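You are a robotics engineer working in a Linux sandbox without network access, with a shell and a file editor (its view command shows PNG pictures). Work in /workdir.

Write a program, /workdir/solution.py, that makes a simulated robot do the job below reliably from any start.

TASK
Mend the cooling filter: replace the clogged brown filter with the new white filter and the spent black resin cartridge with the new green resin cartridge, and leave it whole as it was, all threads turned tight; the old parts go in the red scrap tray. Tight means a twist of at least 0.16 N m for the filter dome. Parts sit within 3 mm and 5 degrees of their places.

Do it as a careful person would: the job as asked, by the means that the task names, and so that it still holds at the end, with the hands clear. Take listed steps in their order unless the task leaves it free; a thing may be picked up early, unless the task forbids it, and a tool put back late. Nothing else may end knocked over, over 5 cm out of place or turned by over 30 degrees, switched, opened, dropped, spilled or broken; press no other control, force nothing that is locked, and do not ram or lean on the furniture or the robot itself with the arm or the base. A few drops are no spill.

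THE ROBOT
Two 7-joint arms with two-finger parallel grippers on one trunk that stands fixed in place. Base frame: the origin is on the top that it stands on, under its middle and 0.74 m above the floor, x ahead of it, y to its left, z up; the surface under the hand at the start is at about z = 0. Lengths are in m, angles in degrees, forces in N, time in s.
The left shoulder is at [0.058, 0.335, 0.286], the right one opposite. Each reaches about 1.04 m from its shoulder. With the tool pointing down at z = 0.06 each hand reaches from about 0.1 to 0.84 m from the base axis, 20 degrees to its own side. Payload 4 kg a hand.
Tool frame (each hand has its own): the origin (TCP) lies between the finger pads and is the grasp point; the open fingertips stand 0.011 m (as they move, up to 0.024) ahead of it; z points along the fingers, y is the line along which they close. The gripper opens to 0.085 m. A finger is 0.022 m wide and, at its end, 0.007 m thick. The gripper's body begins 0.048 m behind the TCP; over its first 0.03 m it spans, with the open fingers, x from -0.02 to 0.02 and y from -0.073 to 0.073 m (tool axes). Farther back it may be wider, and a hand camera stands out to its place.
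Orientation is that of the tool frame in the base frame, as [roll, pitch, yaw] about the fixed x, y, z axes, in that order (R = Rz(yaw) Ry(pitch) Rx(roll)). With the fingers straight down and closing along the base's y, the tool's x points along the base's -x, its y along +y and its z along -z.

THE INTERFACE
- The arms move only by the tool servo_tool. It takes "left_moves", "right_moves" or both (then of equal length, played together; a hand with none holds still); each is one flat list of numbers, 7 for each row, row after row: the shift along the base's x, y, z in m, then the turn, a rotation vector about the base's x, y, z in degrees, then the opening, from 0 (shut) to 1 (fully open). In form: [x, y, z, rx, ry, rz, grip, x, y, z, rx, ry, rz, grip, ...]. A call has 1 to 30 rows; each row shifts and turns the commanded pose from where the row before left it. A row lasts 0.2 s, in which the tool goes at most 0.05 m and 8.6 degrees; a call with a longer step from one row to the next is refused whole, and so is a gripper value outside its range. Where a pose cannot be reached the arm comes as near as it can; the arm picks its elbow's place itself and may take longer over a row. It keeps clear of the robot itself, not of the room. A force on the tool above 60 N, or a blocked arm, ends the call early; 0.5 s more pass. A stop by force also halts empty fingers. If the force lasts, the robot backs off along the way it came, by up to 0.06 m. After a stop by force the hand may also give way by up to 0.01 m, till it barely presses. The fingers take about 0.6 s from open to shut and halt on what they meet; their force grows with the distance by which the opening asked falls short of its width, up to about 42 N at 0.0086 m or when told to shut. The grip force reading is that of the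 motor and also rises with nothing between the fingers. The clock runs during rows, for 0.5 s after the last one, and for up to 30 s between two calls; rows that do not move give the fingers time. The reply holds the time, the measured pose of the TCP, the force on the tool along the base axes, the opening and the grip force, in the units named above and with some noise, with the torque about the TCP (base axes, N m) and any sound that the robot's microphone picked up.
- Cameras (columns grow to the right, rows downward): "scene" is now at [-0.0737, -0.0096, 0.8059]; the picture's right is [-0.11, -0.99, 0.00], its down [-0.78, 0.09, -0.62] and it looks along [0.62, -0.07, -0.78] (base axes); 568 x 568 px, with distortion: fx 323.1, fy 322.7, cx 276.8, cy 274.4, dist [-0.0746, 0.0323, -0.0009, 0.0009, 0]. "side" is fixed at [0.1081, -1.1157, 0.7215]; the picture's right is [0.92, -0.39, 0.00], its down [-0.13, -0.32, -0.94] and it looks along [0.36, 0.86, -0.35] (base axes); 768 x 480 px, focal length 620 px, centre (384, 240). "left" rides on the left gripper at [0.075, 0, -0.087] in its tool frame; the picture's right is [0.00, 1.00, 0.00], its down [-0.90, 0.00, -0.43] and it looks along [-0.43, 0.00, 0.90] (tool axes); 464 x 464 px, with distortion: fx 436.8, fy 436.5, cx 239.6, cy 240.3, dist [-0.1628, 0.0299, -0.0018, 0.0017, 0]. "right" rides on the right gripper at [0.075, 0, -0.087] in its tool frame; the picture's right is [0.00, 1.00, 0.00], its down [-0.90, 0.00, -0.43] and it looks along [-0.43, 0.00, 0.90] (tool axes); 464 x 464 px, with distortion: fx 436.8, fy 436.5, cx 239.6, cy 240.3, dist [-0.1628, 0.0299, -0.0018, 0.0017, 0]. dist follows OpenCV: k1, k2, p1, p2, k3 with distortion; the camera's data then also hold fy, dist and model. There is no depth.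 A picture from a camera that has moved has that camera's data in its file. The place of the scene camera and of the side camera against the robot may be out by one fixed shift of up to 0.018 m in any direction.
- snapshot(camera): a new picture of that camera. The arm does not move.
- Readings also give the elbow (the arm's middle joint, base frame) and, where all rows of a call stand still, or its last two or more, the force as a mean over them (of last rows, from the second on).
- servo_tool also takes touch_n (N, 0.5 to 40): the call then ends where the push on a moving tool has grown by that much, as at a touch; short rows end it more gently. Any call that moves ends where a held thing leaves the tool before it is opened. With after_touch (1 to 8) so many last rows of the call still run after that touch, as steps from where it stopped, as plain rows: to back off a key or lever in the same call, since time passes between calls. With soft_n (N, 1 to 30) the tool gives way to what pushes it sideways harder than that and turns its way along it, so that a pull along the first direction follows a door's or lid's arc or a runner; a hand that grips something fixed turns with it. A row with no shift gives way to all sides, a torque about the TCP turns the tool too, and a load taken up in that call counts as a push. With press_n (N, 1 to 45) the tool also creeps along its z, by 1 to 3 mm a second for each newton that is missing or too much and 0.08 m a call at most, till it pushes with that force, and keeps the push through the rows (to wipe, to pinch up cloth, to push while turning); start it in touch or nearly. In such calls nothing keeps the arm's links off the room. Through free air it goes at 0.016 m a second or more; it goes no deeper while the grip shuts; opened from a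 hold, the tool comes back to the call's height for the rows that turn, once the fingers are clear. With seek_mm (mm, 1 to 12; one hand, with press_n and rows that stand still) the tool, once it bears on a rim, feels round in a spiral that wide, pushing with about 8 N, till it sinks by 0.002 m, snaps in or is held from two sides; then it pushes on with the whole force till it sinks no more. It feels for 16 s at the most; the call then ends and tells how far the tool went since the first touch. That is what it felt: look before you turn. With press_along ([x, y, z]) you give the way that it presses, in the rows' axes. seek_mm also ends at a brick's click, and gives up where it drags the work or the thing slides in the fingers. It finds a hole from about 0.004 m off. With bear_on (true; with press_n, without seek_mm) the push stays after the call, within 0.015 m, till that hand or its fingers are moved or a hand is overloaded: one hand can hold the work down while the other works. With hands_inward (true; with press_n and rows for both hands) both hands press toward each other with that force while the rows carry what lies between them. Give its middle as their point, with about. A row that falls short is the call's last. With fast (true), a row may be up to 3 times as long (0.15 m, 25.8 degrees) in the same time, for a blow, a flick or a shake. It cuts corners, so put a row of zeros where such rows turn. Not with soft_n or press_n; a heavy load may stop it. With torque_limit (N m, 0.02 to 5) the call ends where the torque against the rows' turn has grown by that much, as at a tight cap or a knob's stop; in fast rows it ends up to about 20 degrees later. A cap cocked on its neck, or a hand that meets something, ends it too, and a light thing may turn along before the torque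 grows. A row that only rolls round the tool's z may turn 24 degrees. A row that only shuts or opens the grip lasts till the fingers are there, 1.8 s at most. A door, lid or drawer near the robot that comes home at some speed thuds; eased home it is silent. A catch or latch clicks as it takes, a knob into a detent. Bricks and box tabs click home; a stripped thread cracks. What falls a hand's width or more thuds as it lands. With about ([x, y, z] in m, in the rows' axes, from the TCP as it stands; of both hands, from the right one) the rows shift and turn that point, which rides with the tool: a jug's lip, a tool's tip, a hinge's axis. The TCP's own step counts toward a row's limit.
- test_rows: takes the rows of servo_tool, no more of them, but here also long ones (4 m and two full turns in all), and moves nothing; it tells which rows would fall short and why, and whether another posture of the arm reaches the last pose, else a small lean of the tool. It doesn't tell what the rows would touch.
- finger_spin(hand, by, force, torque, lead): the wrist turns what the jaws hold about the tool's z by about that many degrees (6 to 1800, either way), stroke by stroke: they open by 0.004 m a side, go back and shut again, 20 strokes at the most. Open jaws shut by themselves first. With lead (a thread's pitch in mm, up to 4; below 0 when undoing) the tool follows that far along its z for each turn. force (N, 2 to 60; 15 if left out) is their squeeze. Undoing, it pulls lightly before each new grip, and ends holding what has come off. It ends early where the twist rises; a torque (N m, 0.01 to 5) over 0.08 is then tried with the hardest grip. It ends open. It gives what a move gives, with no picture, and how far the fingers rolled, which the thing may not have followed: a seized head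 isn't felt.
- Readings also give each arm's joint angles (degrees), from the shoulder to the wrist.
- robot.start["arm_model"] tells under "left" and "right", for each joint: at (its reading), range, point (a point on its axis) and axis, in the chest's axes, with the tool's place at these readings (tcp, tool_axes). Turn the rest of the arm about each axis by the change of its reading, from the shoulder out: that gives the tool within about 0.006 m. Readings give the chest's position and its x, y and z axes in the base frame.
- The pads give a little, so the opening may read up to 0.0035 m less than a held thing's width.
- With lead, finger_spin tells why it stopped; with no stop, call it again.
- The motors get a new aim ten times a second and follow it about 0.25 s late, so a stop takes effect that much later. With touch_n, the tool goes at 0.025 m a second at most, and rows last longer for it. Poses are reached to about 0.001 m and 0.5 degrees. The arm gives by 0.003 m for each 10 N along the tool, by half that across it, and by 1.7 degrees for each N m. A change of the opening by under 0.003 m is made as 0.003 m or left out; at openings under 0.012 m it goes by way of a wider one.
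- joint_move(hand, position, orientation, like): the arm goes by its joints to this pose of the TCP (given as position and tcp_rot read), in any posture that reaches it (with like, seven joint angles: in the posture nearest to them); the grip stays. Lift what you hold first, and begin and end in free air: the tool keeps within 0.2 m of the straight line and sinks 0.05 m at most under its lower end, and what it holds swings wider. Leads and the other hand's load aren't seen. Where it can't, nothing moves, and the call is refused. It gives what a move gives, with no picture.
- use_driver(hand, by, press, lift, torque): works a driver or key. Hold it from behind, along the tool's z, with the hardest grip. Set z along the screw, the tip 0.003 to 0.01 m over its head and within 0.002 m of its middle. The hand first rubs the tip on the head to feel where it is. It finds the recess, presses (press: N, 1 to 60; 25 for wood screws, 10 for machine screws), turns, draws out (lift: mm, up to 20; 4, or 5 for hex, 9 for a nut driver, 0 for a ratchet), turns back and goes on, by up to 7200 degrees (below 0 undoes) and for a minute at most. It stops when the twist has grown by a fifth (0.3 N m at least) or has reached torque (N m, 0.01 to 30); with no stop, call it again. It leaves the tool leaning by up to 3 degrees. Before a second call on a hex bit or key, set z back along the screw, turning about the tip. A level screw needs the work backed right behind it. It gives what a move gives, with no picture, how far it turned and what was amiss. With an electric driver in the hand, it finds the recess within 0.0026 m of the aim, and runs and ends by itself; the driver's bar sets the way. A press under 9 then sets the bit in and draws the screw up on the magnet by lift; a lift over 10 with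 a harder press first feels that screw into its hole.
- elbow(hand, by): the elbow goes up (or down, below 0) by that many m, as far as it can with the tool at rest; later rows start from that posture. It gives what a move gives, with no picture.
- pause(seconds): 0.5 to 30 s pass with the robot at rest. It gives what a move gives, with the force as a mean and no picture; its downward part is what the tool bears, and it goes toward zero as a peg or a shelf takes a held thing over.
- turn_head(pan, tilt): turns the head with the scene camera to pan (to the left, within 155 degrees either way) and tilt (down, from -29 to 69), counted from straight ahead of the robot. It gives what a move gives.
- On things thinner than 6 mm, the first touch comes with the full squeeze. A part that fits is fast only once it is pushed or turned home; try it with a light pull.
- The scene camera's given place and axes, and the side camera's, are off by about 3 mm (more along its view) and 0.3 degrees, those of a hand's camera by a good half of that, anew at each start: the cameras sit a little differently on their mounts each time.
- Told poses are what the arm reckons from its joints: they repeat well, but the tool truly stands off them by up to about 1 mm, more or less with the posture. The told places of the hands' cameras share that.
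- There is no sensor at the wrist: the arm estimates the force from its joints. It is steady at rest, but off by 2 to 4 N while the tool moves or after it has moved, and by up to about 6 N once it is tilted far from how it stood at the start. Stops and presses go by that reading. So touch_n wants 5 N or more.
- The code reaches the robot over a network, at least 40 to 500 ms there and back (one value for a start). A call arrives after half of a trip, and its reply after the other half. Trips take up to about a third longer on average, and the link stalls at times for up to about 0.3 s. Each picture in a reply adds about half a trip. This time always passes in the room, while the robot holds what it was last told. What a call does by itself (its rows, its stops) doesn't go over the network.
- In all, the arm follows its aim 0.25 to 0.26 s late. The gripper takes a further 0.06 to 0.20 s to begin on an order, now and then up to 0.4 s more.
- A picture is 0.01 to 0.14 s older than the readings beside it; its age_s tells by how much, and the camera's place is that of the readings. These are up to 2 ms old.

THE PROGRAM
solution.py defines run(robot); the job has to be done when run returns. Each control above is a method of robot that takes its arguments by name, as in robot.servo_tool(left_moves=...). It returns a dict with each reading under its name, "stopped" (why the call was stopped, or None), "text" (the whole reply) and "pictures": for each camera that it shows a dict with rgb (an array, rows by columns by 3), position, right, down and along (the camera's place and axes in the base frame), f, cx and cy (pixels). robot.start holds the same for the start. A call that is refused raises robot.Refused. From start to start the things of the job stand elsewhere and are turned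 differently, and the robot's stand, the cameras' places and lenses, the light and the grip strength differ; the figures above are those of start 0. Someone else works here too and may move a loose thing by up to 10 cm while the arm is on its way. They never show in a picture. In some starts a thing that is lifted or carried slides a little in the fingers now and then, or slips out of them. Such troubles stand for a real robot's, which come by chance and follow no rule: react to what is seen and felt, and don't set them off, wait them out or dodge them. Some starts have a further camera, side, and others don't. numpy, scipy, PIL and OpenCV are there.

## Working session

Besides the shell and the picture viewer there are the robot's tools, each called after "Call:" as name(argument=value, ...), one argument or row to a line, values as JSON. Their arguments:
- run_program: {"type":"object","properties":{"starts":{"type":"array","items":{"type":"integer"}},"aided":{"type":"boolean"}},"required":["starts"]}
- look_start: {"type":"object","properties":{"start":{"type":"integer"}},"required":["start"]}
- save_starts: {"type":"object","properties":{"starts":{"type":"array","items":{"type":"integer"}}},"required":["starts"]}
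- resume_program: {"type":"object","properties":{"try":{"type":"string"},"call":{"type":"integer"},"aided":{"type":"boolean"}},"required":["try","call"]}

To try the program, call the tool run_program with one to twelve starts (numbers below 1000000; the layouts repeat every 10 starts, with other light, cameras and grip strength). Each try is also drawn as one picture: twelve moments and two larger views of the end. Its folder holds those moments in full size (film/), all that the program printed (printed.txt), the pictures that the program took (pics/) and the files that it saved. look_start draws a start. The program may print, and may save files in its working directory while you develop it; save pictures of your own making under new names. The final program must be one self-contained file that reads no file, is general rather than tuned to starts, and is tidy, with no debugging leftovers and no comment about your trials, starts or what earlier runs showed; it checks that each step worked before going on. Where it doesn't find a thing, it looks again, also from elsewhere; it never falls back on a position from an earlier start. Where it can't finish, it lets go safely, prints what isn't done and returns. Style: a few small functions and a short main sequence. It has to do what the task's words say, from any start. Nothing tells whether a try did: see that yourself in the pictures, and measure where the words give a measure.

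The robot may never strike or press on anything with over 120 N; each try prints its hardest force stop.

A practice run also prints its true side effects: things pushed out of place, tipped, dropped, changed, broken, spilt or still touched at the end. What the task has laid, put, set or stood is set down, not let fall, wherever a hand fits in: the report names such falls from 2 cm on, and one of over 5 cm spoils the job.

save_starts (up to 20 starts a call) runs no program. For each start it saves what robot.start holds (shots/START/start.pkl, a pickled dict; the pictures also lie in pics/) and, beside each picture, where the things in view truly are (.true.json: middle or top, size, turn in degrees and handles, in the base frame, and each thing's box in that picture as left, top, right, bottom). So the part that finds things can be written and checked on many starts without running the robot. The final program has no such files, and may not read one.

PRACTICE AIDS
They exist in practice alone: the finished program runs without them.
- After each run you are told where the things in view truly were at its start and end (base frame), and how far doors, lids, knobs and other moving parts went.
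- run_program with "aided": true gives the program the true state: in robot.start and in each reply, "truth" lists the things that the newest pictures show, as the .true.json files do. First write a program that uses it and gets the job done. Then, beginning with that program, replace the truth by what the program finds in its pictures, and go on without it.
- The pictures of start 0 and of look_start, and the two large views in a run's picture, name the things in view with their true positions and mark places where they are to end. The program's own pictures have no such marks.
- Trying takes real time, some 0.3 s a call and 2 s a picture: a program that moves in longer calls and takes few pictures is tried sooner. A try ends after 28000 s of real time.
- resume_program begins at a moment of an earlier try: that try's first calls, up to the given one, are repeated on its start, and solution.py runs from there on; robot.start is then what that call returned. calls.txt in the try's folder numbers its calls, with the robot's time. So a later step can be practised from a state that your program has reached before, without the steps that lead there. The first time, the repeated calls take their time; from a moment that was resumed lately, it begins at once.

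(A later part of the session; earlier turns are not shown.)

View /workdir/tmp/a.png

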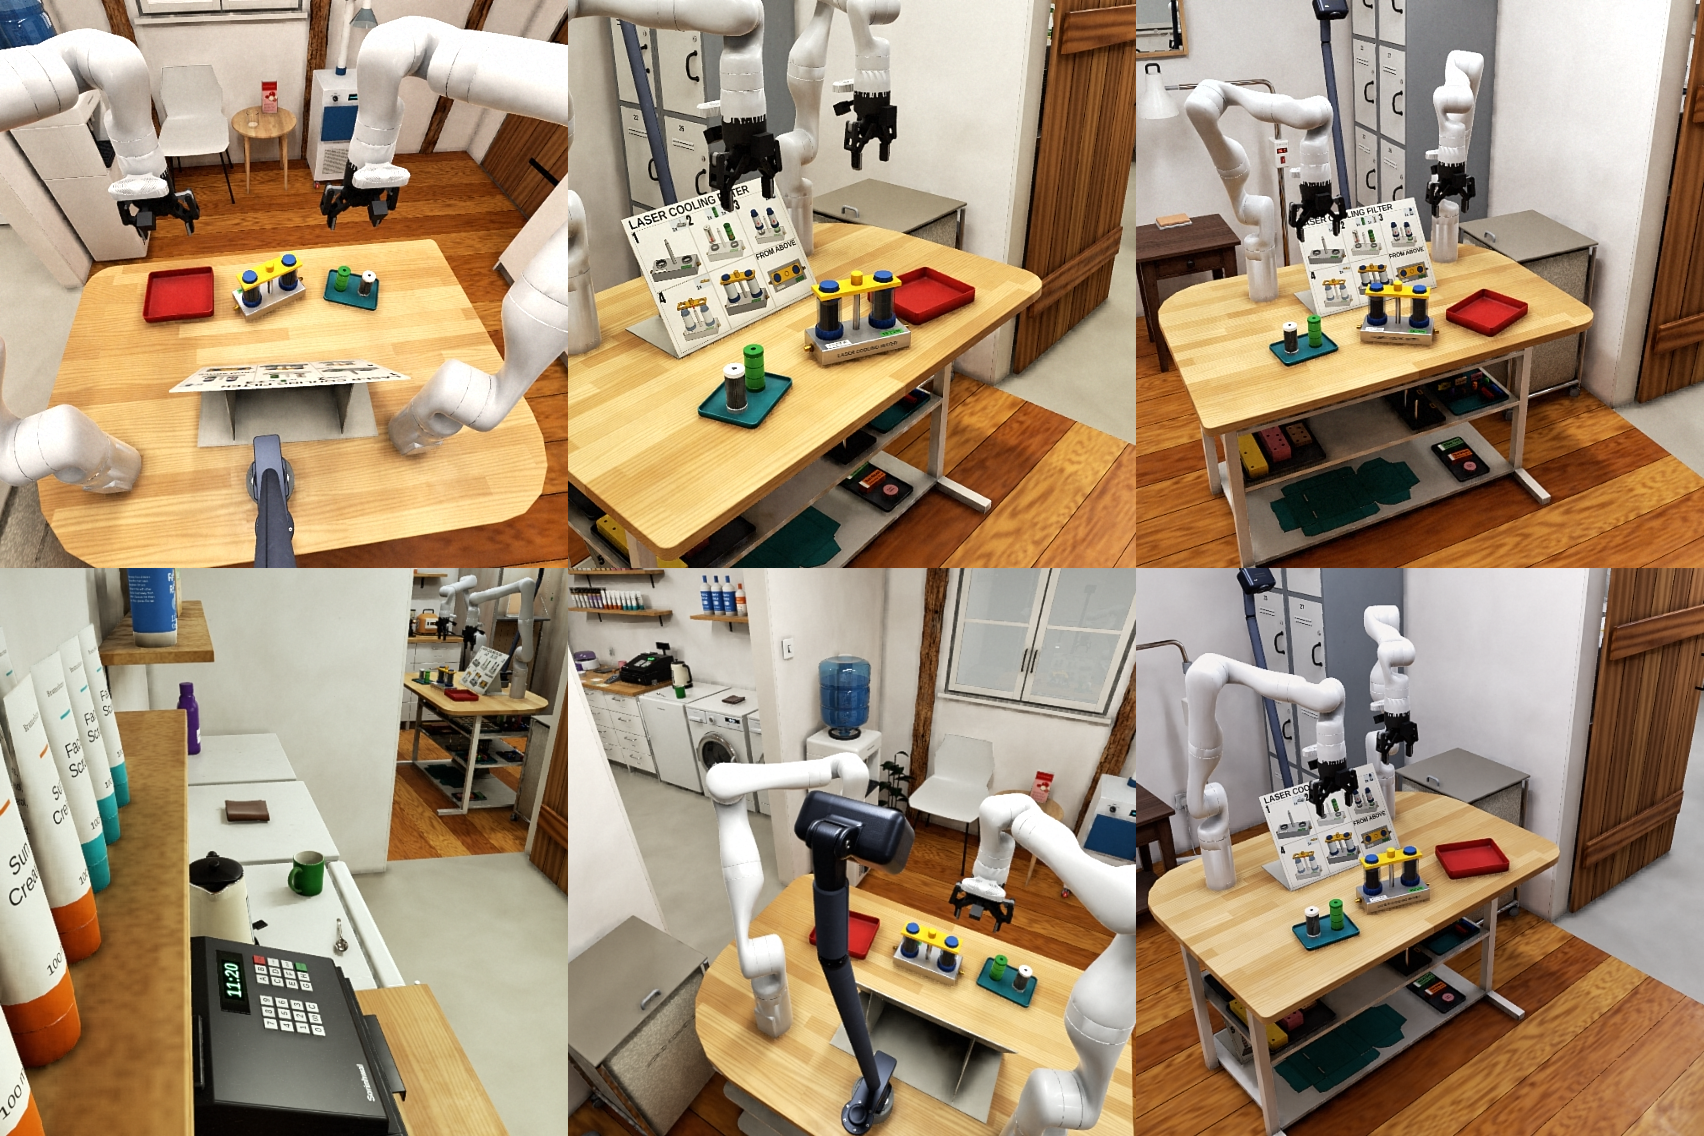

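View /workdir/tmp/b.png

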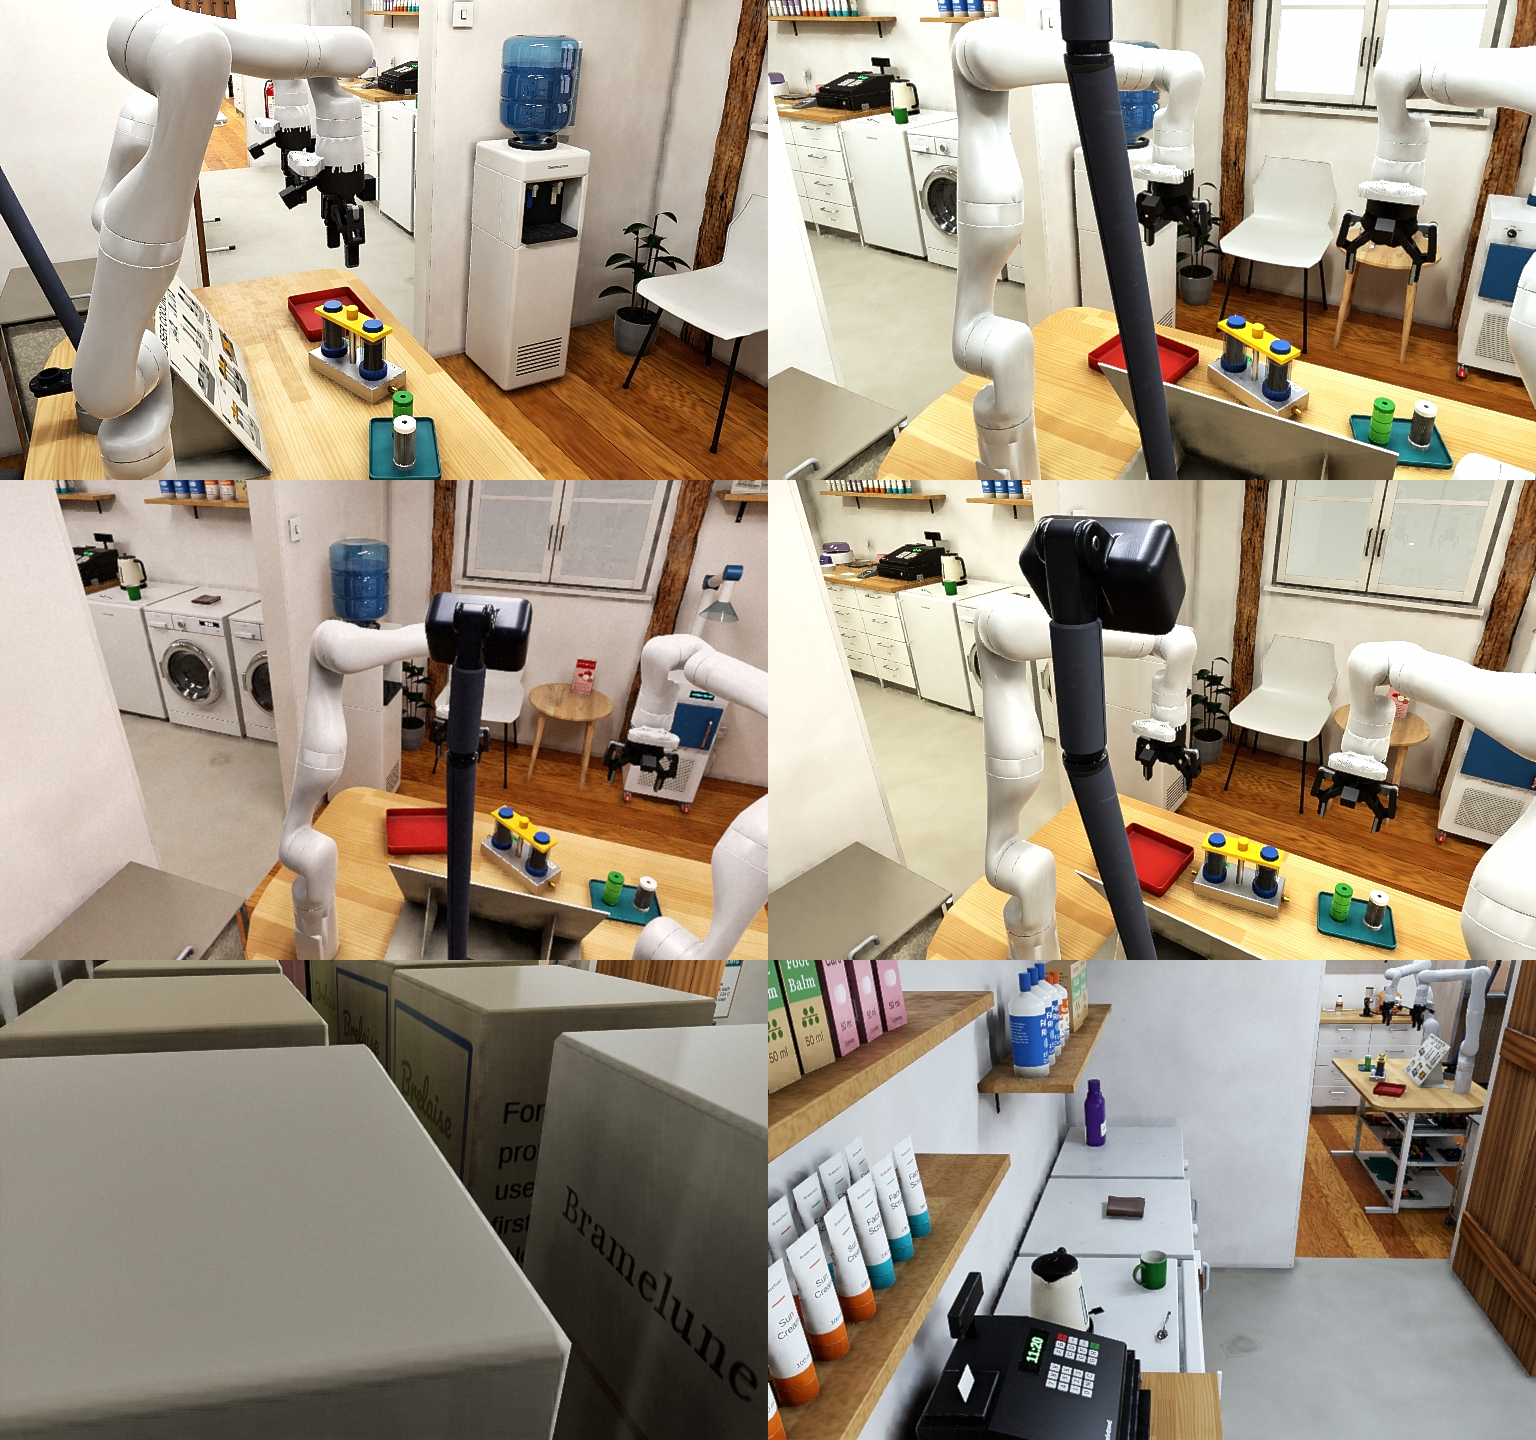

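```bash
cd /workdir; python3 -c "
from PIL import Image
W=Image.new('RGB',(464*4,464*3))
for i,s in enumerate(range(6)):
    for j,c in enumerate(['right','left']):
        m=Image.open(f'shots/{s}/pics/000_{c}.png'); W.paste(m,(464*((i%2)*2+j),464*(i//2)))
W.save('tmp/a.png')
m=Image.open('shots/1/pics/000_scene.png').crop((40,170,380,400)).resize((340*5,230*5),Image.LANCZOS); m.save('tmp/b.png')
"
python3 -c "
import pickle,numpy as np
np.set_printoptions(precision=3,suppress=True)
for s in range(20):
    d=pickle.load(open(f'/workdir/shots/{s}/start.pkl','rb'))
    print(s,d['left_position'],d['left_tcp_rot'],d['right_position'],d['right_tcp_rot'],d['chest position'],d['left_joint angles'],d['right_joint angles'])
    for c in ['left','right']:
        p=d['pictures'][c]; print('   ',c,p['rgb'].shape,p['f'],p['cx'],p['cy'],p.get('dist'),p.get('model'),p['position']-np.array(d[c+'_position']),p['along'], np.array(d['arm_model'][c]['point'][0]))
"
```

```text
0 [0.4292, 0.1644, 0.3538] [180.0, 0.0, -180.0] [0.4036, -0.2197, 0.3621] [179.9, 0.1, -179.9] [-0.0002, -0.0002, 0.2859] [-17.2, 22.1, -61.1, 82.0, 19.3, 87.0, 136.9] [-37.2, 19.2, -75.1, 87.9, 18.5, 87.1, 142.1]
    left (464, 464, 3) 436.8 239.6 240.3 [-0.163  0.03  -0.002  0.002  0.   ] radial [-0.075  0.     0.087] [ 0.43  -0.001 -0.903] [ 0.06   0.33  -0.128]
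    right (464, 464, 3) 436.8 239.6 240.3 [-0.163  0.03  -0.002  0.002  0.   ] radial [-0.075  0.     0.088] [ 0.431  0.002 -0.903] [ 0.06  -0.33  -0.128]
1 [0.4118, 0.2049, 0.3491] [-180.0, 0.2, 180.0] [0.4306, -0.1605, 0.3607] [-180.0, 0.0, -180.0] [0.0, 0.0, 0.2858] [-3.2, 10.1, -27.4, 88.9, 4.7, 82.1, 155.5] [-7.1, 17.8, -44.3, 80.6, 12.3, 86.5, 143.6]
    left (464, 464, 3) 436.8 239.6 240.3 [-0.163  0.03  -0.002  0.002  0.   ] radial [-0.075  0.     0.087] [ 0.432 -0.001 -0.902] [ 0.06   0.33  -0.128]
    right (464, 464, 3) 436.8 239.6 240.3 [-0.163  0.03  -0.002  0.002  0.   ] radial [-0.075  0.     0.087] [ 0.43   0.    -0.903] [ 0.06  -0.33  -0.128]
2 [0.4442, 0.1174, 0.3345] [-180.0, 0.0, 180.0] [0.4645, -0.2824, 0.3428] [180.0, 0.0, 179.9] [0.0, -0.0001, 0.2858] [13.4, 19.3, -22.4, 79.5, 7.3, 82.7, 144.4] [-40.0, 31.0, -78.3, 83.2, 30.3, 89.9, 143.4]
    left (464, 464, 3) 436.8 239.6 240.3 [-0.163  0.03  -0.002  0.002  0.   ] radial [-0.075  0.     0.087] [ 0.43   0.001 -0.903] [ 0.06   0.33  -0.128]
    right (464, 464, 3) 436.8 239.6 240.3 [-0.163  0.03  -0.002  0.002  0.   ] radial [-0.075  0.001  0.087] [ 0.43   0.    -0.903] [ 0.06  -0.33  -0.128]
3 [0.3999, 0.2279, 0.3083] [180.0, 0.1, -180.0] [0.4389, -0.1367, 0.3208] [179.9, 0.1, -180.0] [0.0, -0.0, 0.286] [-4.1, 8.4, -23.8, 98.1, 3.6, 74.2, 159.5] [-0.4, 20.2, -39.0, 84.0, 12.7, 80.1, 141.0]
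    left (464, 464, 3) 436.8 239.6 240.3 [-0.163  0.03  -0.002  0.002  0.   ] radial [-0.075  0.     0.087] [ 0.43   0.002 -0.903] [ 0.06   0.33  -0.128]
    right (464, 464, 3) 436.8 239.6 240.3 [-0.163  0.03  -0.002  0.002  0.   ] radial [-0.076 -0.     0.087] [ 0.431  0.003 -0.902] [ 0.06  -0.33  -0.128]
4 [0.4493, 0.3062, 0.3051] [180.0, 0.1, -179.9] [0.3653, -0.0894, 0.3414] [-180.0, 0.0, 180.0] [-0.0001, -0.0001, 0.2857] [-47.4, 38.5, -89.9, 91.8, 38.5, 88.4, 136.3] [22.0, 11.9, -20.2, 87.6, 4.1, 81.3, 137.6]
    left (464, 464, 3) 436.8 239.6 240.3 [-0.163  0.03  -0.002  0.002  0.   ] radial [-0.075  0.     0.087] [ 0.431  0.001 -0.902] [ 0.06   0.33  -0.128]
    right (464, 464, 3) 436.8 239.6 240.3 [-0.163  0.03  -0.002  0.002  0.   ] radial [-0.075  0.     0.087] [ 0.431  0.    -0.902] [ 0.06  -0.33  -0.128]
5 [0.3403, 0.1607, 0.3682] [-180.0, -0.1, -179.9] [0.435, -0.1483, 0.3387] [180.0, 0.1, -179.9] [0.0001, -0.0, 0.2859] [14.1, 2.6, -17.6, 92.7, 0.7, 84.9, 148.2] [-2.4, 18.6, -39.6, 82.7, 11.8, 82.8, 142.9]
    left (464, 464, 3) 436.8 239.6 240.3 [-0.163  0.03  -0.002  0.002  0.   ] radial [-0.075  0.     0.087] [ 0.427 -0.001 -0.904] [ 0.06   0.33  -0.128]
    right (464, 464, 3) 436.8 239.6 240.3 [-0.163  0.03  -0.002  0.002  0.   ] radial [-0.075  0.     0.088] [ 0.43   0.    -0.903] [ 0.06  -0.33  -0.128]
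6 [0.4196, 0.1889, 0.36] [179.9, 0.2, 179.9] [0.4186, -0.1908, 0.3222] [-180.0, 0.1, 179.9] [-0.0002, -0.0001, 0.2856] [-2.7, 12.1, -30.4, 84.9, 6.3, 84.5, 152.3] [-21.8, 18.7, -58.0, 90.5, 16.1, 79.6, 142.1]
    left (464, 464, 3) 436.8 239.6 240.3 [-0.163  0.03  -0.002  0.002  0.   ] radial [-0.075 -0.     0.087] [ 0.433  0.002 -0.901] [ 0.06   0.33  -0.128]
    right (464, 464, 3) 436.8 239.6 240.3 [-0.163  0.03  -0.002  0.002  0.   ] radial [-0.076  0.     0.087] [ 0.432  0.002 -0.902] [ 0.06  -0.33  -0.128]
7 [0.4333, 0.3296, 0.2692] [179.9, 0.2, -180.0] [0.3725, -0.0574, 0.3158] [179.9, 0.1, 179.9] [0.0001, 0.0, 0.2857] [57.8, 26.4, 83.3, 102.9, -27.1, 75.4, -147.9] [32.5, 15.3, -11.0, 87.4, 2.9, 77.5, 136.1]
    left (464, 464, 3) 436.8 239.6 240.3 [-0.163  0.03  -0.002  0.002  0.   ] radial [-0.075 -0.     0.087] [ 0.433  0.001 -0.902] [ 0.06   0.33  -0.128]
    right (464, 464, 3) 436.8 239.6 240.3 [-0.163  0.03  -0.002  0.002  0.   ] radial [-0.075  0.     0.087] [ 0.431  0.001 -0.902] [ 0.06  -0.33  -0.128]
8 [0.4523, 0.0821, 0.3334] [180.0, 0.0, -180.0] [0.4779, -0.2598, 0.2753] [179.9, 0.1, -180.0] [-0.0001, -0.0001, 0.2858] [18.8, 22.7, -20.8, 74.8, 7.9, 84.0, 141.0] [-33.7, 33.7, -70.8, 90.1, 32.2, 79.2, 139.8]
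    left (464, 464, 3) 436.8 239.6 240.3 [-0.163  0.03  -0.002  0.002  0.   ] radial [-0.075  0.     0.087] [ 0.431  0.002 -0.902] [ 0.06   0.33  -0.128]
    right (464, 464, 3) 436.8 239.6 240.3 [-0.163  0.03  -0.002  0.002  0.   ] radial [-0.075  0.     0.087] [ 0.432  0.004 -0.902] [ 0.06  -0.33  -0.128]
9 [0.4443, 0.1183, 0.2766] [180.0, 0.0, -180.0] [0.4646, -0.2818, 0.3576] [-180.0, 0.0, 180.0] [0.0001, -0.0002, 0.2859] [7.3, 22.4, -31.0, 87.6, 11.9, 73.2, 140.2] [-39.0, 28.8, -75.5, 80.7, 27.8, 91.2, 146.1]
    left (464, 464, 3) 436.8 239.6 240.3 [-0.163  0.03  -0.002  0.002  0.   ] radial [-0.074  0.     0.087] [ 0.431  0.001 -0.902] [ 0.06   0.33  -0.128]
    right (464, 464, 3) 436.8 239.6 240.3 [-0.163  0.03  -0.002  0.002  0.   ] radial [-0.075  0.     0.088] [ 0.432  0.    -0.902] [ 0.06  -0.33  -0.128]
10 [0.4416, 0.1282, 0.2702] [180.0, 0.0, -180.0] [0.4111, -0.2059, 0.3416] [180.0, 0.1, -180.0] [-0.0002, -0.0, 0.2858] [2.6, 22.8, -36.1, 89.7, 13.9, 72.1, 139.1] [-32.1, 21.3, -72.5, 89.4, 20.5, 84.3, 138.8]
    left (464, 464, 3) 436.8 239.6 240.3 [-0.163  0.03  -0.002  0.002  0.   ] radial [-0.075  0.     0.088] [ 0.428  0.    -0.904] [ 0.06   0.33  -0.128]
    right (464, 464, 3) 436.8 239.6 240.3 [-0.163  0.03  -0.002  0.002  0.   ] radial [-0.075  0.001  0.087] [ 0.429 -0.    -0.903] [ 0.06  -0.33  -0.128]
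11 [0.3926, 0.239, 0.3115] [-179.9, 0.0, 179.9] [0.4465, -0.109, 0.2962] [-180.0, 0.0, 180.0] [-0.0, -0.0, 0.2858] [-44.9, 30.7, -91.9, 98.1, 30.7, 83.9, 129.2] [7.5, 22.8, -32.9, 83.8, 12.5, 77.1, 138.9]
    left (464, 464, 3) 436.8 239.6 240.3 [-0.163  0.03  -0.002  0.002  0.   ] radial [-0.075  0.001  0.088] [ 0.43  -0.003 -0.903] [ 0.06   0.33  -0.128]
    right (464, 464, 3) 436.8 239.6 240.3 [-0.163  0.03  -0.002  0.002  0.   ] radial [-0.075  0.     0.088] [ 0.431  0.    -0.903] [ 0.06  -0.33  -0.128]
12 [0.4504, 0.0936, 0.292] [180.0, 0.0, -180.0] [0.471, -0.2709, 0.278] [180.0, 0.0, 179.9] [0.0001, -0.0, 0.2858] [10.8, 24.2, -30.8, 82.2, 12.5, 77.0, 137.8] [-36.8, 33.7, -73.4, 91.2, 32.6, 79.8, 140.0]
    left (464, 464, 3) 436.8 239.6 240.3 [-0.163  0.03  -0.002  0.002  0.   ] radial [-0.075 -0.     0.087] [ 0.432  0.    -0.902] [ 0.06   0.33  -0.128]
    right (464, 464, 3) 436.8 239.6 240.3 [-0.163  0.03  -0.002  0.002  0.   ] radial [-0.075  0.     0.088] [ 0.432 -0.    -0.902] [ 0.06  -0.33  -0.128]
13 [0.4467, 0.3095, 0.2855] [180.0, 0.1, -179.9] [0.4432, -0.122, 0.2716] [180.0, -0.1, 180.0] [0.0, -0.0001, 0.286] [-48.2, 37.1, -86.4, 95.1, 37.3, 83.7, 137.9] [4.1, 23.1, -35.2, 88.7, 13.7, 72.6, 138.7]
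    left (464, 464, 3) 436.8 239.6 240.3 [-0.163  0.03  -0.002  0.002  0.   ] radial [-0.075  0.     0.087] [ 0.431 -0.    -0.902] [ 0.06   0.33  -0.128]
    right (464, 464, 3) 436.8 239.6 240.3 [-0.163  0.03  -0.002  0.002  0.   ] radial [-0.075  0.     0.088] [ 0.429 -0.001 -0.903] [ 0.06  -0.33  -0.128]
14 [0.407, 0.2135, 0.3517] [-180.0, 0.0, 180.0] [0.4411, -0.1307, 0.2826] [179.9, 0.0, -179.9] [0.0002, -0.0001, 0.2858] [-11.1, 9.9, -35.4, 89.3, 5.8, 82.6, 155.4] [0.7, 22.4, -38.5, 88.4, 14.2, 74.1, 139.1]
    left (464, 464, 3) 436.8 239.6 240.3 [-0.163  0.03  -0.002  0.002  0.   ] radial [-0.075  0.     0.087] [ 0.431 -0.    -0.902] [ 0.06   0.33  -0.128]
    right (464, 464, 3) 436.8 239.6 240.3 [-0.163  0.03  -0.002  0.002  0.   ] radial [-0.075  0.     0.087] [ 0.431  0.002 -0.902] [ 0.06  -0.33  -0.128]
15 [0.4207, 0.1863, 0.2729] [180.0, 0.0, 180.0] [0.4445, -0.1177, 0.2685] [-180.0, 0.0, 180.0] [0.0001, 0.0002, 0.2856] [-9.3, 17.3, -40.3, 97.1, 11.8, 69.9, 146.2] [5.5, 23.5, -33.9, 88.6, 13.5, 72.1, 138.6]
    left (464, 464, 3) 436.8 239.6 240.3 [-0.163  0.03  -0.002  0.002  0.   ] radial [-0.075  0.     0.087] [ 0.43  -0.    -0.903] [ 0.06   0.33  -0.128]
    right (464, 464, 3) 436.8 239.6 240.3 [-0.163  0.03  -0.002  0.002  0.   ] radial [-0.075  0.     0.087] [ 0.43  -0.001 -0.903] [ 0.06  -0.33  -0.128]
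16 [0.4233, 0.1802, 0.3132] [180.0, 0.0, -180.0] [0.4914, -0.2326, 0.3211] [180.0, 0.1, 180.0] [0.0, -0.0002, 0.2859] [-3.0, 14.7, -32.5, 90.9, 8.1, 76.8, 149.4] [-26.5, 32.2, -67.6, 80.2, 29.6, 86.7, 140.7]
    left (464, 464, 3) 436.8 239.6 240.3 [-0.163  0.03  -0.002  0.002  0.   ] radial [-0.075  0.     0.087] [ 0.43  -0.    -0.903] [ 0.06   0.33  -0.128]
    right (464, 464, 3) 436.8 239.6 240.3 [-0.163  0.03  -0.002  0.002  0.   ] radial [-0.075  0.     0.088] [ 0.431 -0.001 -0.902] [ 0.06  -0.33  -0.128]
17 [0.4989, 0.3383, 0.3187] [-179.9, 0.0, -179.9] [0.4389, -0.137, 0.3418] [179.9, 0.1, -179.9] [0.0001, 0.0002, 0.2859] [-42.3, 34.3, -72.7, 81.1, 32.5, 87.8, 151.5] [-1.1, 20.0, -40.5, 80.7, 12.9, 83.9, 141.0]
    left (464, 464, 3) 436.8 239.6 240.3 [-0.163  0.03  -0.002  0.002  0.   ] radial [-0.075  0.     0.088] [ 0.429 -0.001 -0.903] [ 0.06   0.33  -0.128]
    right (464, 464, 3) 436.8 239.6 240.3 [-0.163  0.03  -0.002  0.002  0.   ] radial [-0.075  0.     0.087] [ 0.431  0.001 -0.902] [ 0.06  -0.33  -0.128]
18 [0.368, 0.0796, 0.3422] [-180.0, 0.1, -180.0] [0.4751, -0.2645, 0.307] [-180.0, 0.1, 180.0] [-0.0, -0.0, 0.2857] [27.7, 12.5, -14.5, 86.2, 3.2, 81.6, 137.7] [-35.4, 32.8, -74.3, 86.4, 31.7, 84.6, 140.7]
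    left (464, 464, 3) 436.8 239.6 240.3 [-0.163  0.03  -0.002  0.002  0.   ] radial [-0.075 -0.     0.087] [ 0.431  0.    -0.902] [ 0.06   0.33  -0.128]
    right (464, 464, 3) 436.8 239.6 240.3 [-0.163  0.03  -0.002  0.002  0.   ] radial [-0.076  0.     0.088] [ 0.431 -0.    -0.902] [ 0.06  -0.33  -0.128]
19 [0.4421, 0.1255, 0.3166] [180.0, 0.0, -180.0] [0.4545, -0.298, 0.3149] [180.0, 0.0, -180.0] [-0.0001, -0.0001, 0.2861] [7.0, 20.0, -30.3, 83.2, 10.1, 79.5, 142.5] [-45.2, 35.8, -86.0, 89.4, 35.7, 88.2, 138.8]
    left (464, 464, 3) 436.8 239.6 240.3 [-0.163  0.03  -0.002  0.002  0.   ] radial [-0.075  0.     0.087] [ 0.43   0.001 -0.903] [ 0.06   0.33  -0.128]
    right (464, 464, 3) 436.8 239.6 240.3 [-0.163  0.03  -0.002  0.002  0.   ] radial [-0.075  0.     0.088] [ 0.43   0.    -0.903] [ 0.06  -0.33  -0.128]
```

View /workdir/tmp/a.png

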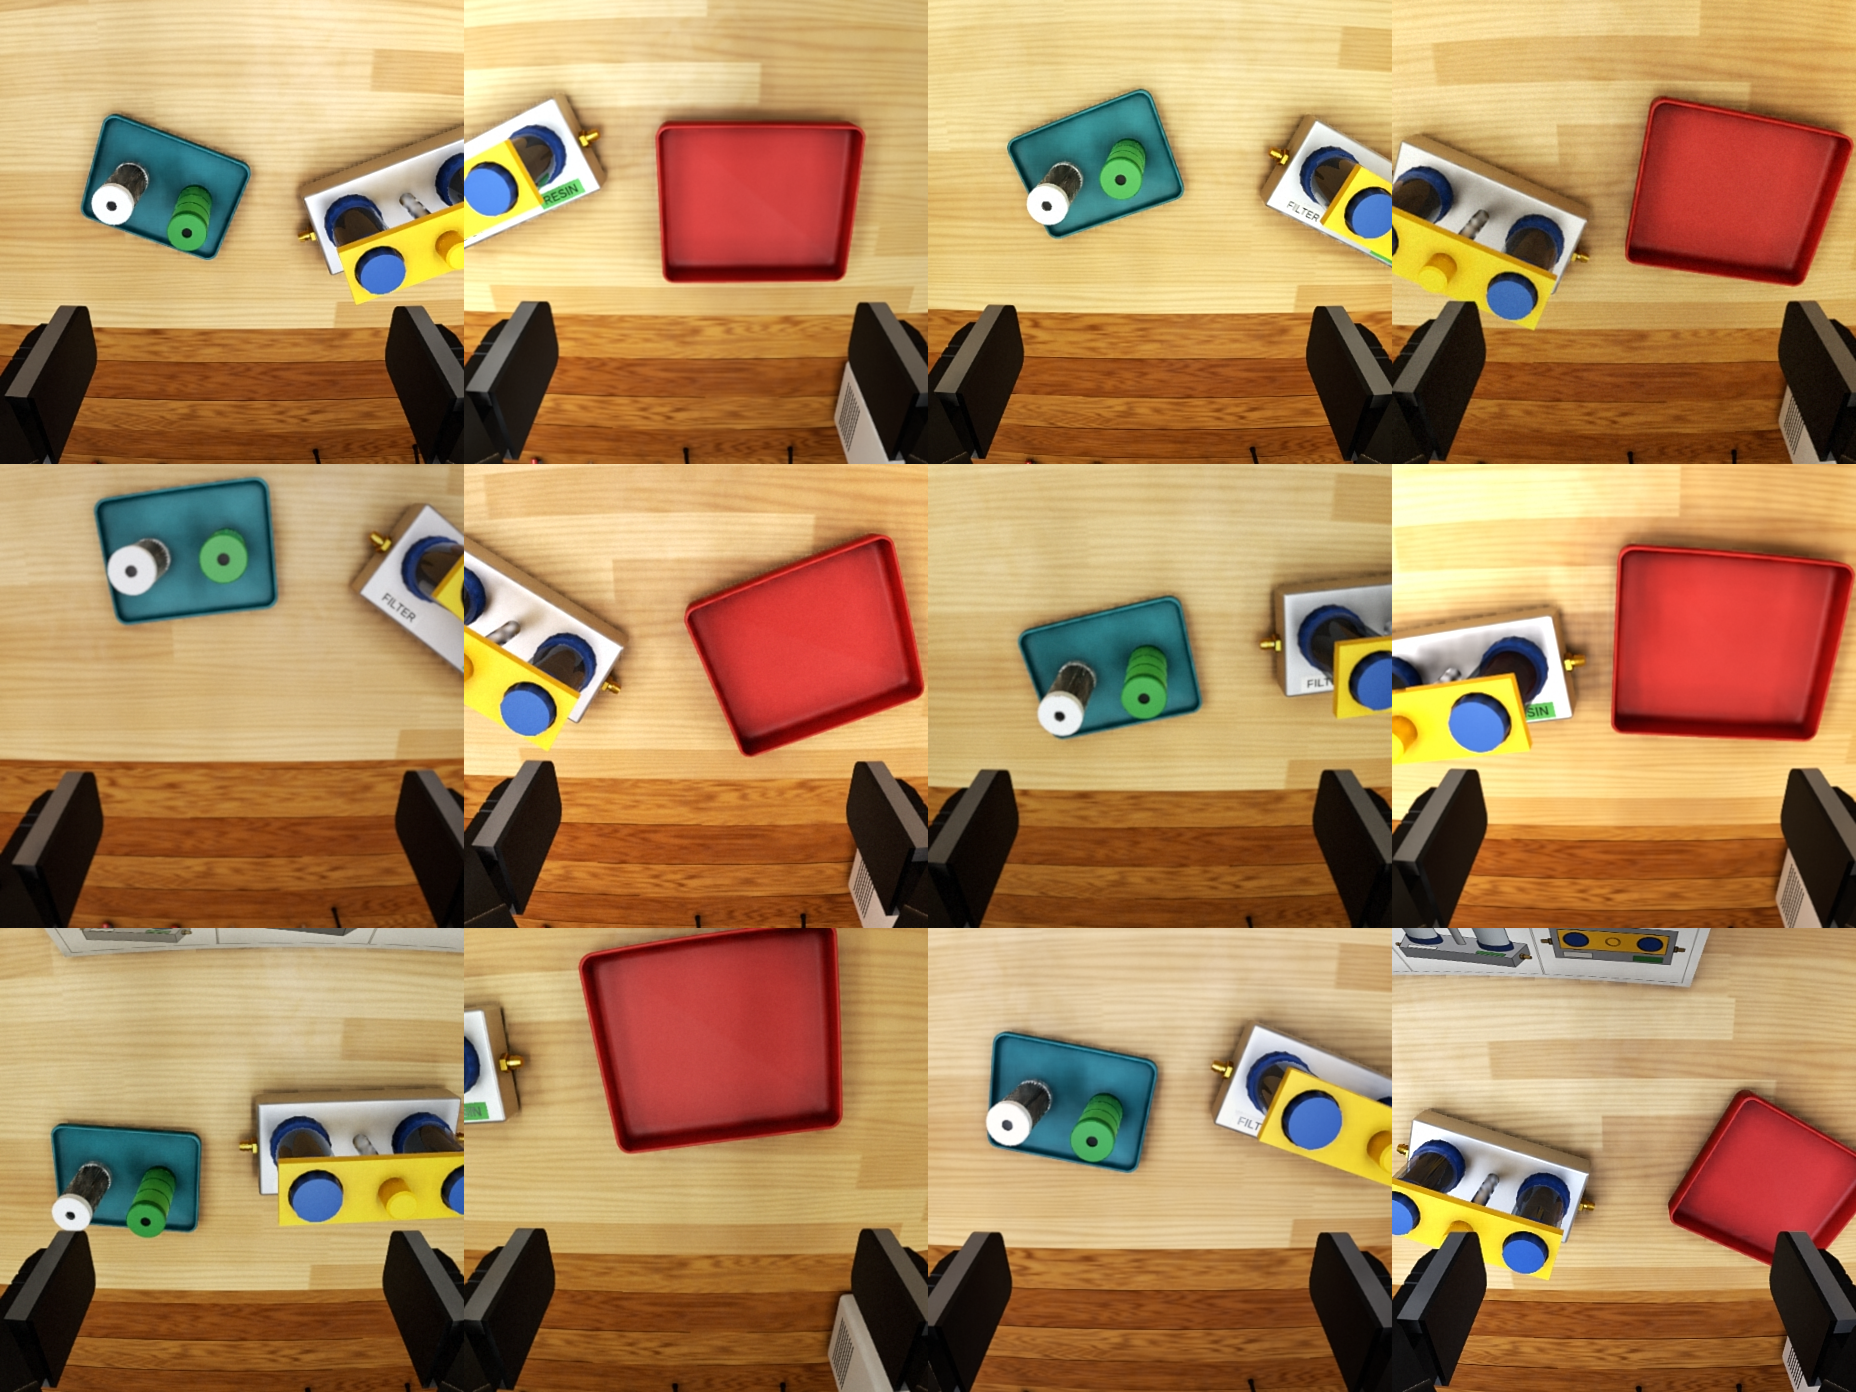

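View /workdir/tmp/b.png

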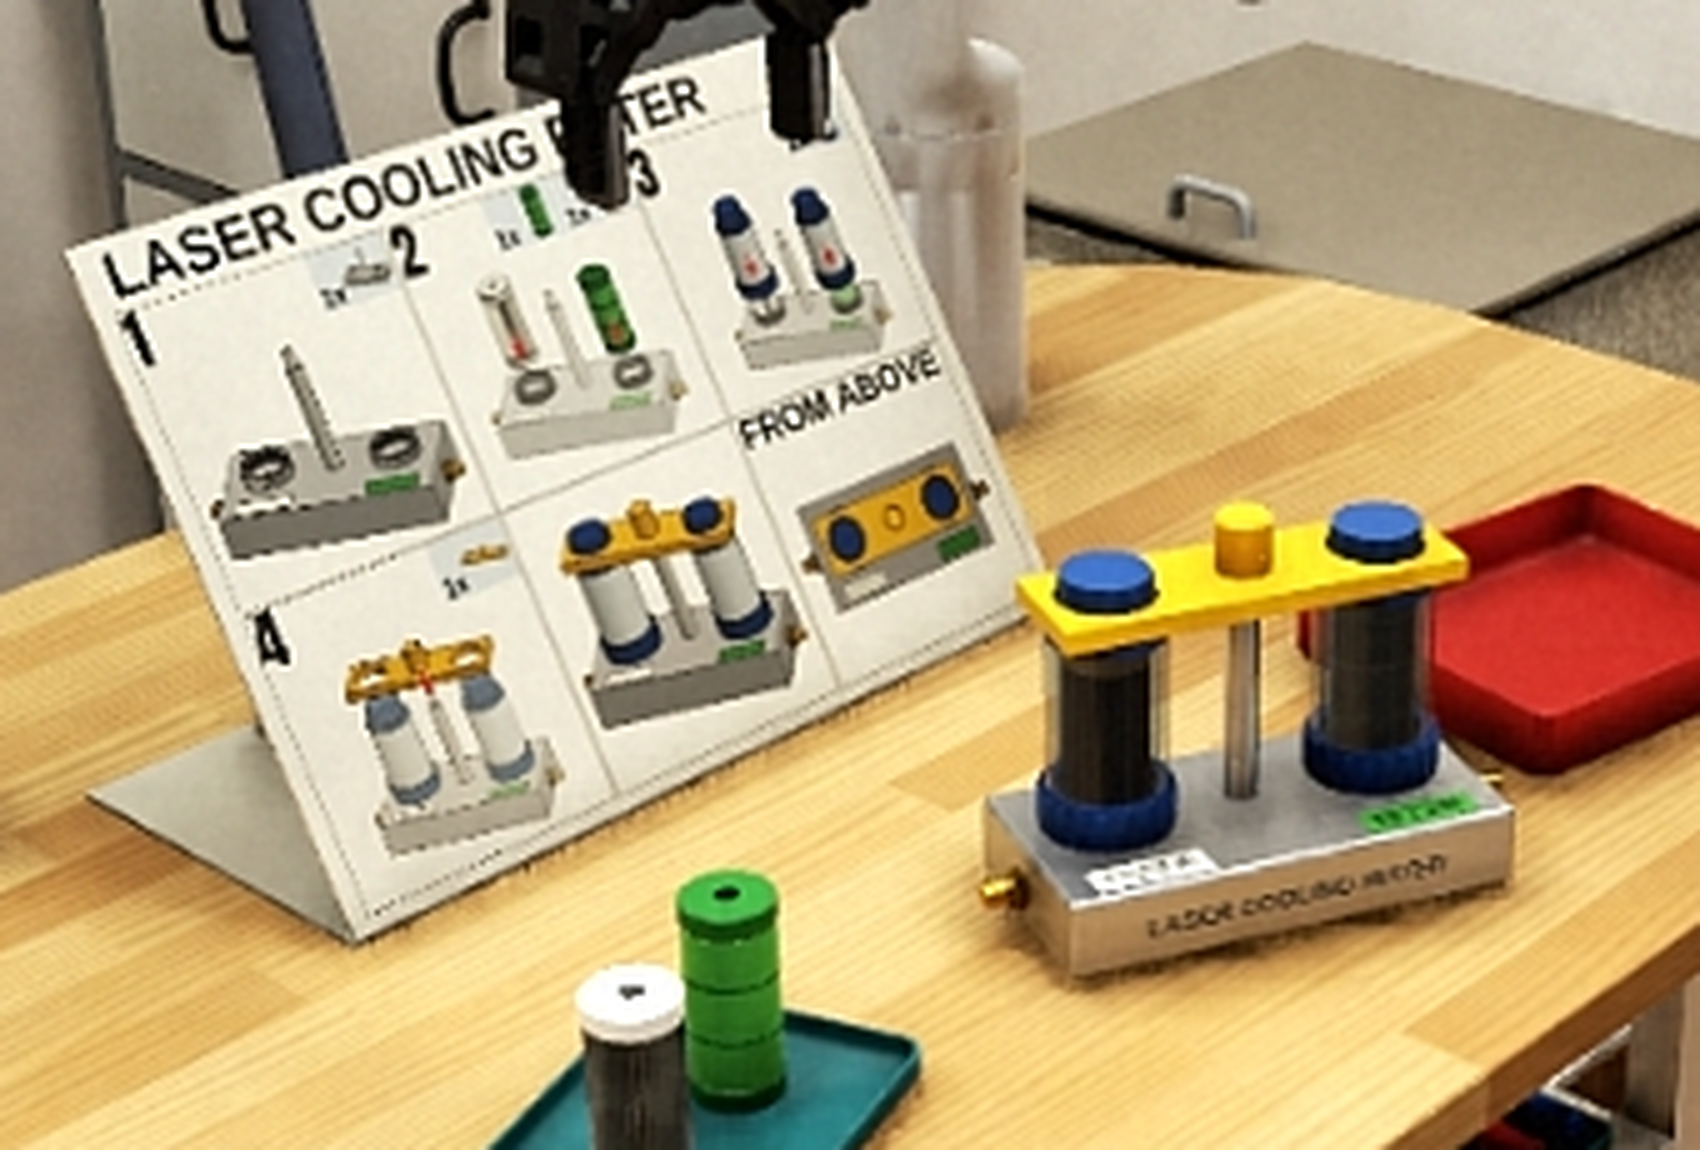

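```bash
cd /workdir; mkdir -p dev; cat > dev/lib0.py <<'EOF'
import numpy as np, cv2, pickle
from scipy.spatial.transform import Rotation as Rot
np.set_printoptions(precision=4, suppress=True, linewidth=160)
DOWN = Rot.from_euler("xyz", [180, 0, 180], degrees=True)
def facing(yaw, pitch=0.0):
    return Rot.from_euler("z", yaw, degrees=True) * Rot.from_euler("y", pitch, degrees=True) * DOWN
class Arm:
    def __init__(s, robot, name):
        s.robot, s.name = robot, name
        s.take(robot.start)
        s.grip = 1.0 if s.opening > 0.08 else 0.0
    def take(s, r):
        s.r = r
        s.pos = np.array(r[s.name + "_position"], float)
        s.rot = Rot.from_euler("xyz", r[s.name + "_tcp_rot"], degrees=True)
        s.opening = r[s.name + "_opening"]
        s.force = np.array(r[s.name + "_ft_force"], float)
        s.torque = np.array(r[s.name + "_wrist_torque"], float)
        return r
    def show(s, tag=""):
        r = s.r
        print(tag, s.name, "t", r["time"], "p", s.pos, "rot", r[s.name + "_tcp_rot"], "open", s.opening, "gf", r[s.name+"_gripper_force"], "F", s.force, "T", s.torque, "q", r[s.name+"_joint angles"], "stop", r["stopped"])
    def rows(s, rows, **k):
        return s.take(s.robot.servo_tool(**{s.name + "_moves": [float(v) for r in rows for v in r]}, **k))
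    def move(s, pos=None, rot=None, grip=None, step=0.04, rest=0, **k):
        d = np.zeros(3) if pos is None else np.array(pos) - s.pos
        w = np.zeros(3) if rot is None else (rot * s.rot.inv()).as_rotvec(degrees=True)
        if grip is not None: s.grip = grip
        n = int(max(1, np.ceil(np.linalg.norm(d) / step), np.ceil(np.linalg.norm(w) / 8)))
        rows = [[*(d / n), *(w / n), s.grip]] * n + [[0] * 6 + [s.grip]] * rest
        for i in range(0, len(rows), 30):
            r = s.rows(rows[i:i + 30], **k)
            if r["stopped"]: break
        return r
    def snap(s):
        r = s.robot.snapshot(camera=s.name)
        return r["pictures"][s.name]
def truth(r, name):
    return [t for t in r["truth"] if t["name"] == name and "centre" in t]
EOF
cat > dev/e1.py <<'EOF'
def run(robot):
    print(robot.start.keys()); print(robot.start.get("truth"))
    R, L = Arm(robot, "right"), Arm(robot, "left")
    r = L.move([0.42, 0.33, 0.35], DOWN); L.show(); print(r["text"]); print(r.keys(), r["pictures"].keys())
    bar = np.array(truth(robot.start, "yellow locking bar")[0]["centre"]); yaw = truth(robot.start, "yellow locking bar")[0]["yaw"]
    R.move([bar[0], bar[1], 0.33], DOWN); R.show(); R.snap()
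    R.move([bar[0], bar[1], 0.24], facing(yaw - 90)); R.show(); R.snap()
    R.move([bar[0], bar[1], 0.20], facing(yaw - 90)); R.show(); R.snap()
    R.move([bar[0], bar[1], 0.30], facing(0)); 
    R.move([0.45, -0.15, 0.28], facing(0, 70)); R.show(); R.snap()
    R.move([0.45, -0.05, 0.28], facing(0, 70)); R.show(); R.snap()
    R.move([0.45, 0.05, 0.28], facing(0, 70)); R.show(); R.snap()
    R.move([0.45, -0.05, 0.30], facing(0, 0)); R.show()
EOF
cat dev/lib0.py dev/e1.py > solution.py
```

```text
(no output)
```

Call:
run_program(
  starts=[0],
  aided=true,
)

```text
start 0: the program ran to its end; ended at 12 s after 15 calls; force stops 0; side effects: none; picture: runs/002_start0/film.png
truly, at the start (base frame, m): cooling filter block middle [0.486, -0.047, 0.074], turned 112.0 degrees; new white filter middle [0.466, -0.336, 0.047], turned 68.0 degrees; new green resin cartridge middle [0.493, -0.269, 0.047], turned 68.0 degrees; filter dome middle [0.501, -0.105, 0.095], turned 112.0 degrees; filter dome middle [0.455, 0.006, 0.095], turned 112.0 degrees; yellow locking bar middle [0.478, -0.05, 0.148], turned 112.0 degrees; clogged brown filter middle [0.501, -0.105, 0.081], turned 112.0 degrees; spent black resin cartridge middle [0.455, 0.006, 0.081], turned 112.0 degrees; red scrap tray top [0.516, 0.221, 0.004], turned 91.0 degrees; red scrap tray middle [0.516, 0.221, 0.018], turned 91.0 degrees; spares tray middle [0.48, -0.302, 0.007], turned 68.0 degrees; cooling filter leaflet middle [0.17, -0.056, 0.133], turned 87.0 degrees
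truly, at the end (base frame, m): cooling filter block middle [0.486, -0.047, 0.074], turned 112.0 degrees; new white filter middle [0.466, -0.336, 0.047], turned 68.0 degrees; new green resin cartridge middle [0.493, -0.269, 0.047], turned 68.0 degrees; filter dome middle [0.501, -0.105, 0.095], turned 112.0 degrees; filter dome middle [0.455, 0.006, 0.095], turned 112.0 degrees; yellow locking bar middle [0.478, -0.05, 0.148], turned 112.0 degrees; clogged brown filter middle [0.501, -0.105, 0.081], turned 112.0 degrees; spent black resin cartridge middle [0.455, 0.006, 0.081], turned 112.0 degrees; red scrap tray top [0.516, 0.221, 0.004], turned 91.0 degrees; cooling filter leaflet middle [0.17, -0.056, 0.133], turned 87.0 degrees; red scrap tray middle [0.516, 0.221, 0.018], turned 91.0 degrees; spares tray middle [0.48, -0.302, 0.007], turned 68.0 degrees
tcp_rot: [-179.8, 0.1, 179.9]
left_ft_force: [-0.3, -1.3, 0.3]
left_wrist_torque: [0.35, -0.16, -0.05]
left_opening: 0.0852
left_gripper_force: 0.0
left_joint angles: [-50.2, 14.8, -63.6, 90.1, 13.1, 83.2, 165.9]
left_elbow: [0.1179, 0.414, 0.6939]
right_position: [0.4036, -0.2197, 0.362]
right_tcp_rot: [179.9, 0.0, -179.9]
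right_ft_force: [0.0, 0.1, 0.0]
right_wrist_torque: [-0.03, 0.0, 0.02]
right_opening: 0.0852
right_gripper_force: 0.0
right_joint angles: [-37.2, 19.3, -75.1, 87.9, 18.5, 87.1, 142.1]
right_elbow: [0.1601, -0.418, 0.685]
left joints allow a turn about the tool's z of: [60.0, -350.0]
chest position: [-0.0002, -0.0002, 0.2859]
chest axes: [[1.0, 0.0, 0.0], [0.0, 1.0, 0.0], [0.0, 0.0, 1.0]]
head pan, tilt: [-6.3, 51.5]
dict_keys(['stopped', 'text', 'time', 'left_position', 'left_tcp_rot', 'left_ft_force', 'left_wrist_torque', 'left_opening', 'left_gripper_force', 'left_joint angles', 'left_elbow', 'right_position', 'right_tcp_rot', 'right_ft_force', 'right_wrist_torque', 'right_opening', 'right_gripper_force', 'right_joint angles', 'right_elbow', "left joints allow a turn about the tool's z of", 'chest position', 'chest axes', 'head pan, tilt', 'truth', 'pictures']) dict_keys([])
 right t 3.3 p [ 0.478  -0.0501  0.3295] rot [-179.9, 0.0, -179.9] open 0.0852 gf 0.0 F [ 0.1 -0.2 -1. ] T [-0.11  0.06 -0.08] q [5.0, 37.6, -59.6, 65.9, 31.8, 92.5, 123.0] stop None
 right t 4.5 p [ 0.4777 -0.0498  0.2396] rot [179.7, 0.0, -158.1] open 0.0852 gf 0.0 F [ 0.2  1.8 -1.7] T [-0.45 -0.02  0.04] q [1.4, 43.3, -62.8, 78.5, 37.9, 80.5, 138.5] stop None
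 right t 5.4 p [ 0.4782 -0.0502  0.2014] rot [-179.6, -0.2, -158.0] open 0.0852 gf 0.0 F [0.1 0.2 0.3] T [-0.07  0.05 -0.12] q [1.7, 46.0, -62.0, 82.2, 41.0, 76.6, 135.9] stop None
 right t 8.5 p [ 0.464  -0.101   0.2895] rot [180.0, -35.3, -180.0] open 0.0852 gf 0.1 F [1.1 1.9 0.4] T [-0.25  0.21  0.33] q [8.4, 52.9, -39.7, 45.5, 8.4, 117.3, 139.2] stop None
 right t 9.5 p [ 0.4634 -0.1     0.2893] rot [179.9, -35.8, -179.9] open 0.0852 gf 0.1 F [-0.3  2.  -0.1] T [-0.21 -0.06  0.24] q [11.4, 51.3, -29.7, 45.3, 2.3, 117.4, 143.4] stop None
 right t 10.4 p [ 0.4637 -0.0989  0.2894] rot [179.9, -35.8, -179.9] open 0.0852 gf 0.1 F [ 0.2  1.8 -0.7] T [-0.25  0.15  0.22] q [12.2, 51.0, -27.3, 45.2, 0.9, 117.4, 144.4] stop None
 right t 12.1 p [ 0.4495 -0.0502  0.3001] rot [-180.0, -0.1, -179.9] open 0.0852 gf 0.1 F [-0.6 -0.2 -0.7] T [-0.35 -0.17  0.1 ] q [18.7, 26.6, -27.3, 76.3, 12.0, 80.0, 134.5] stop None
```

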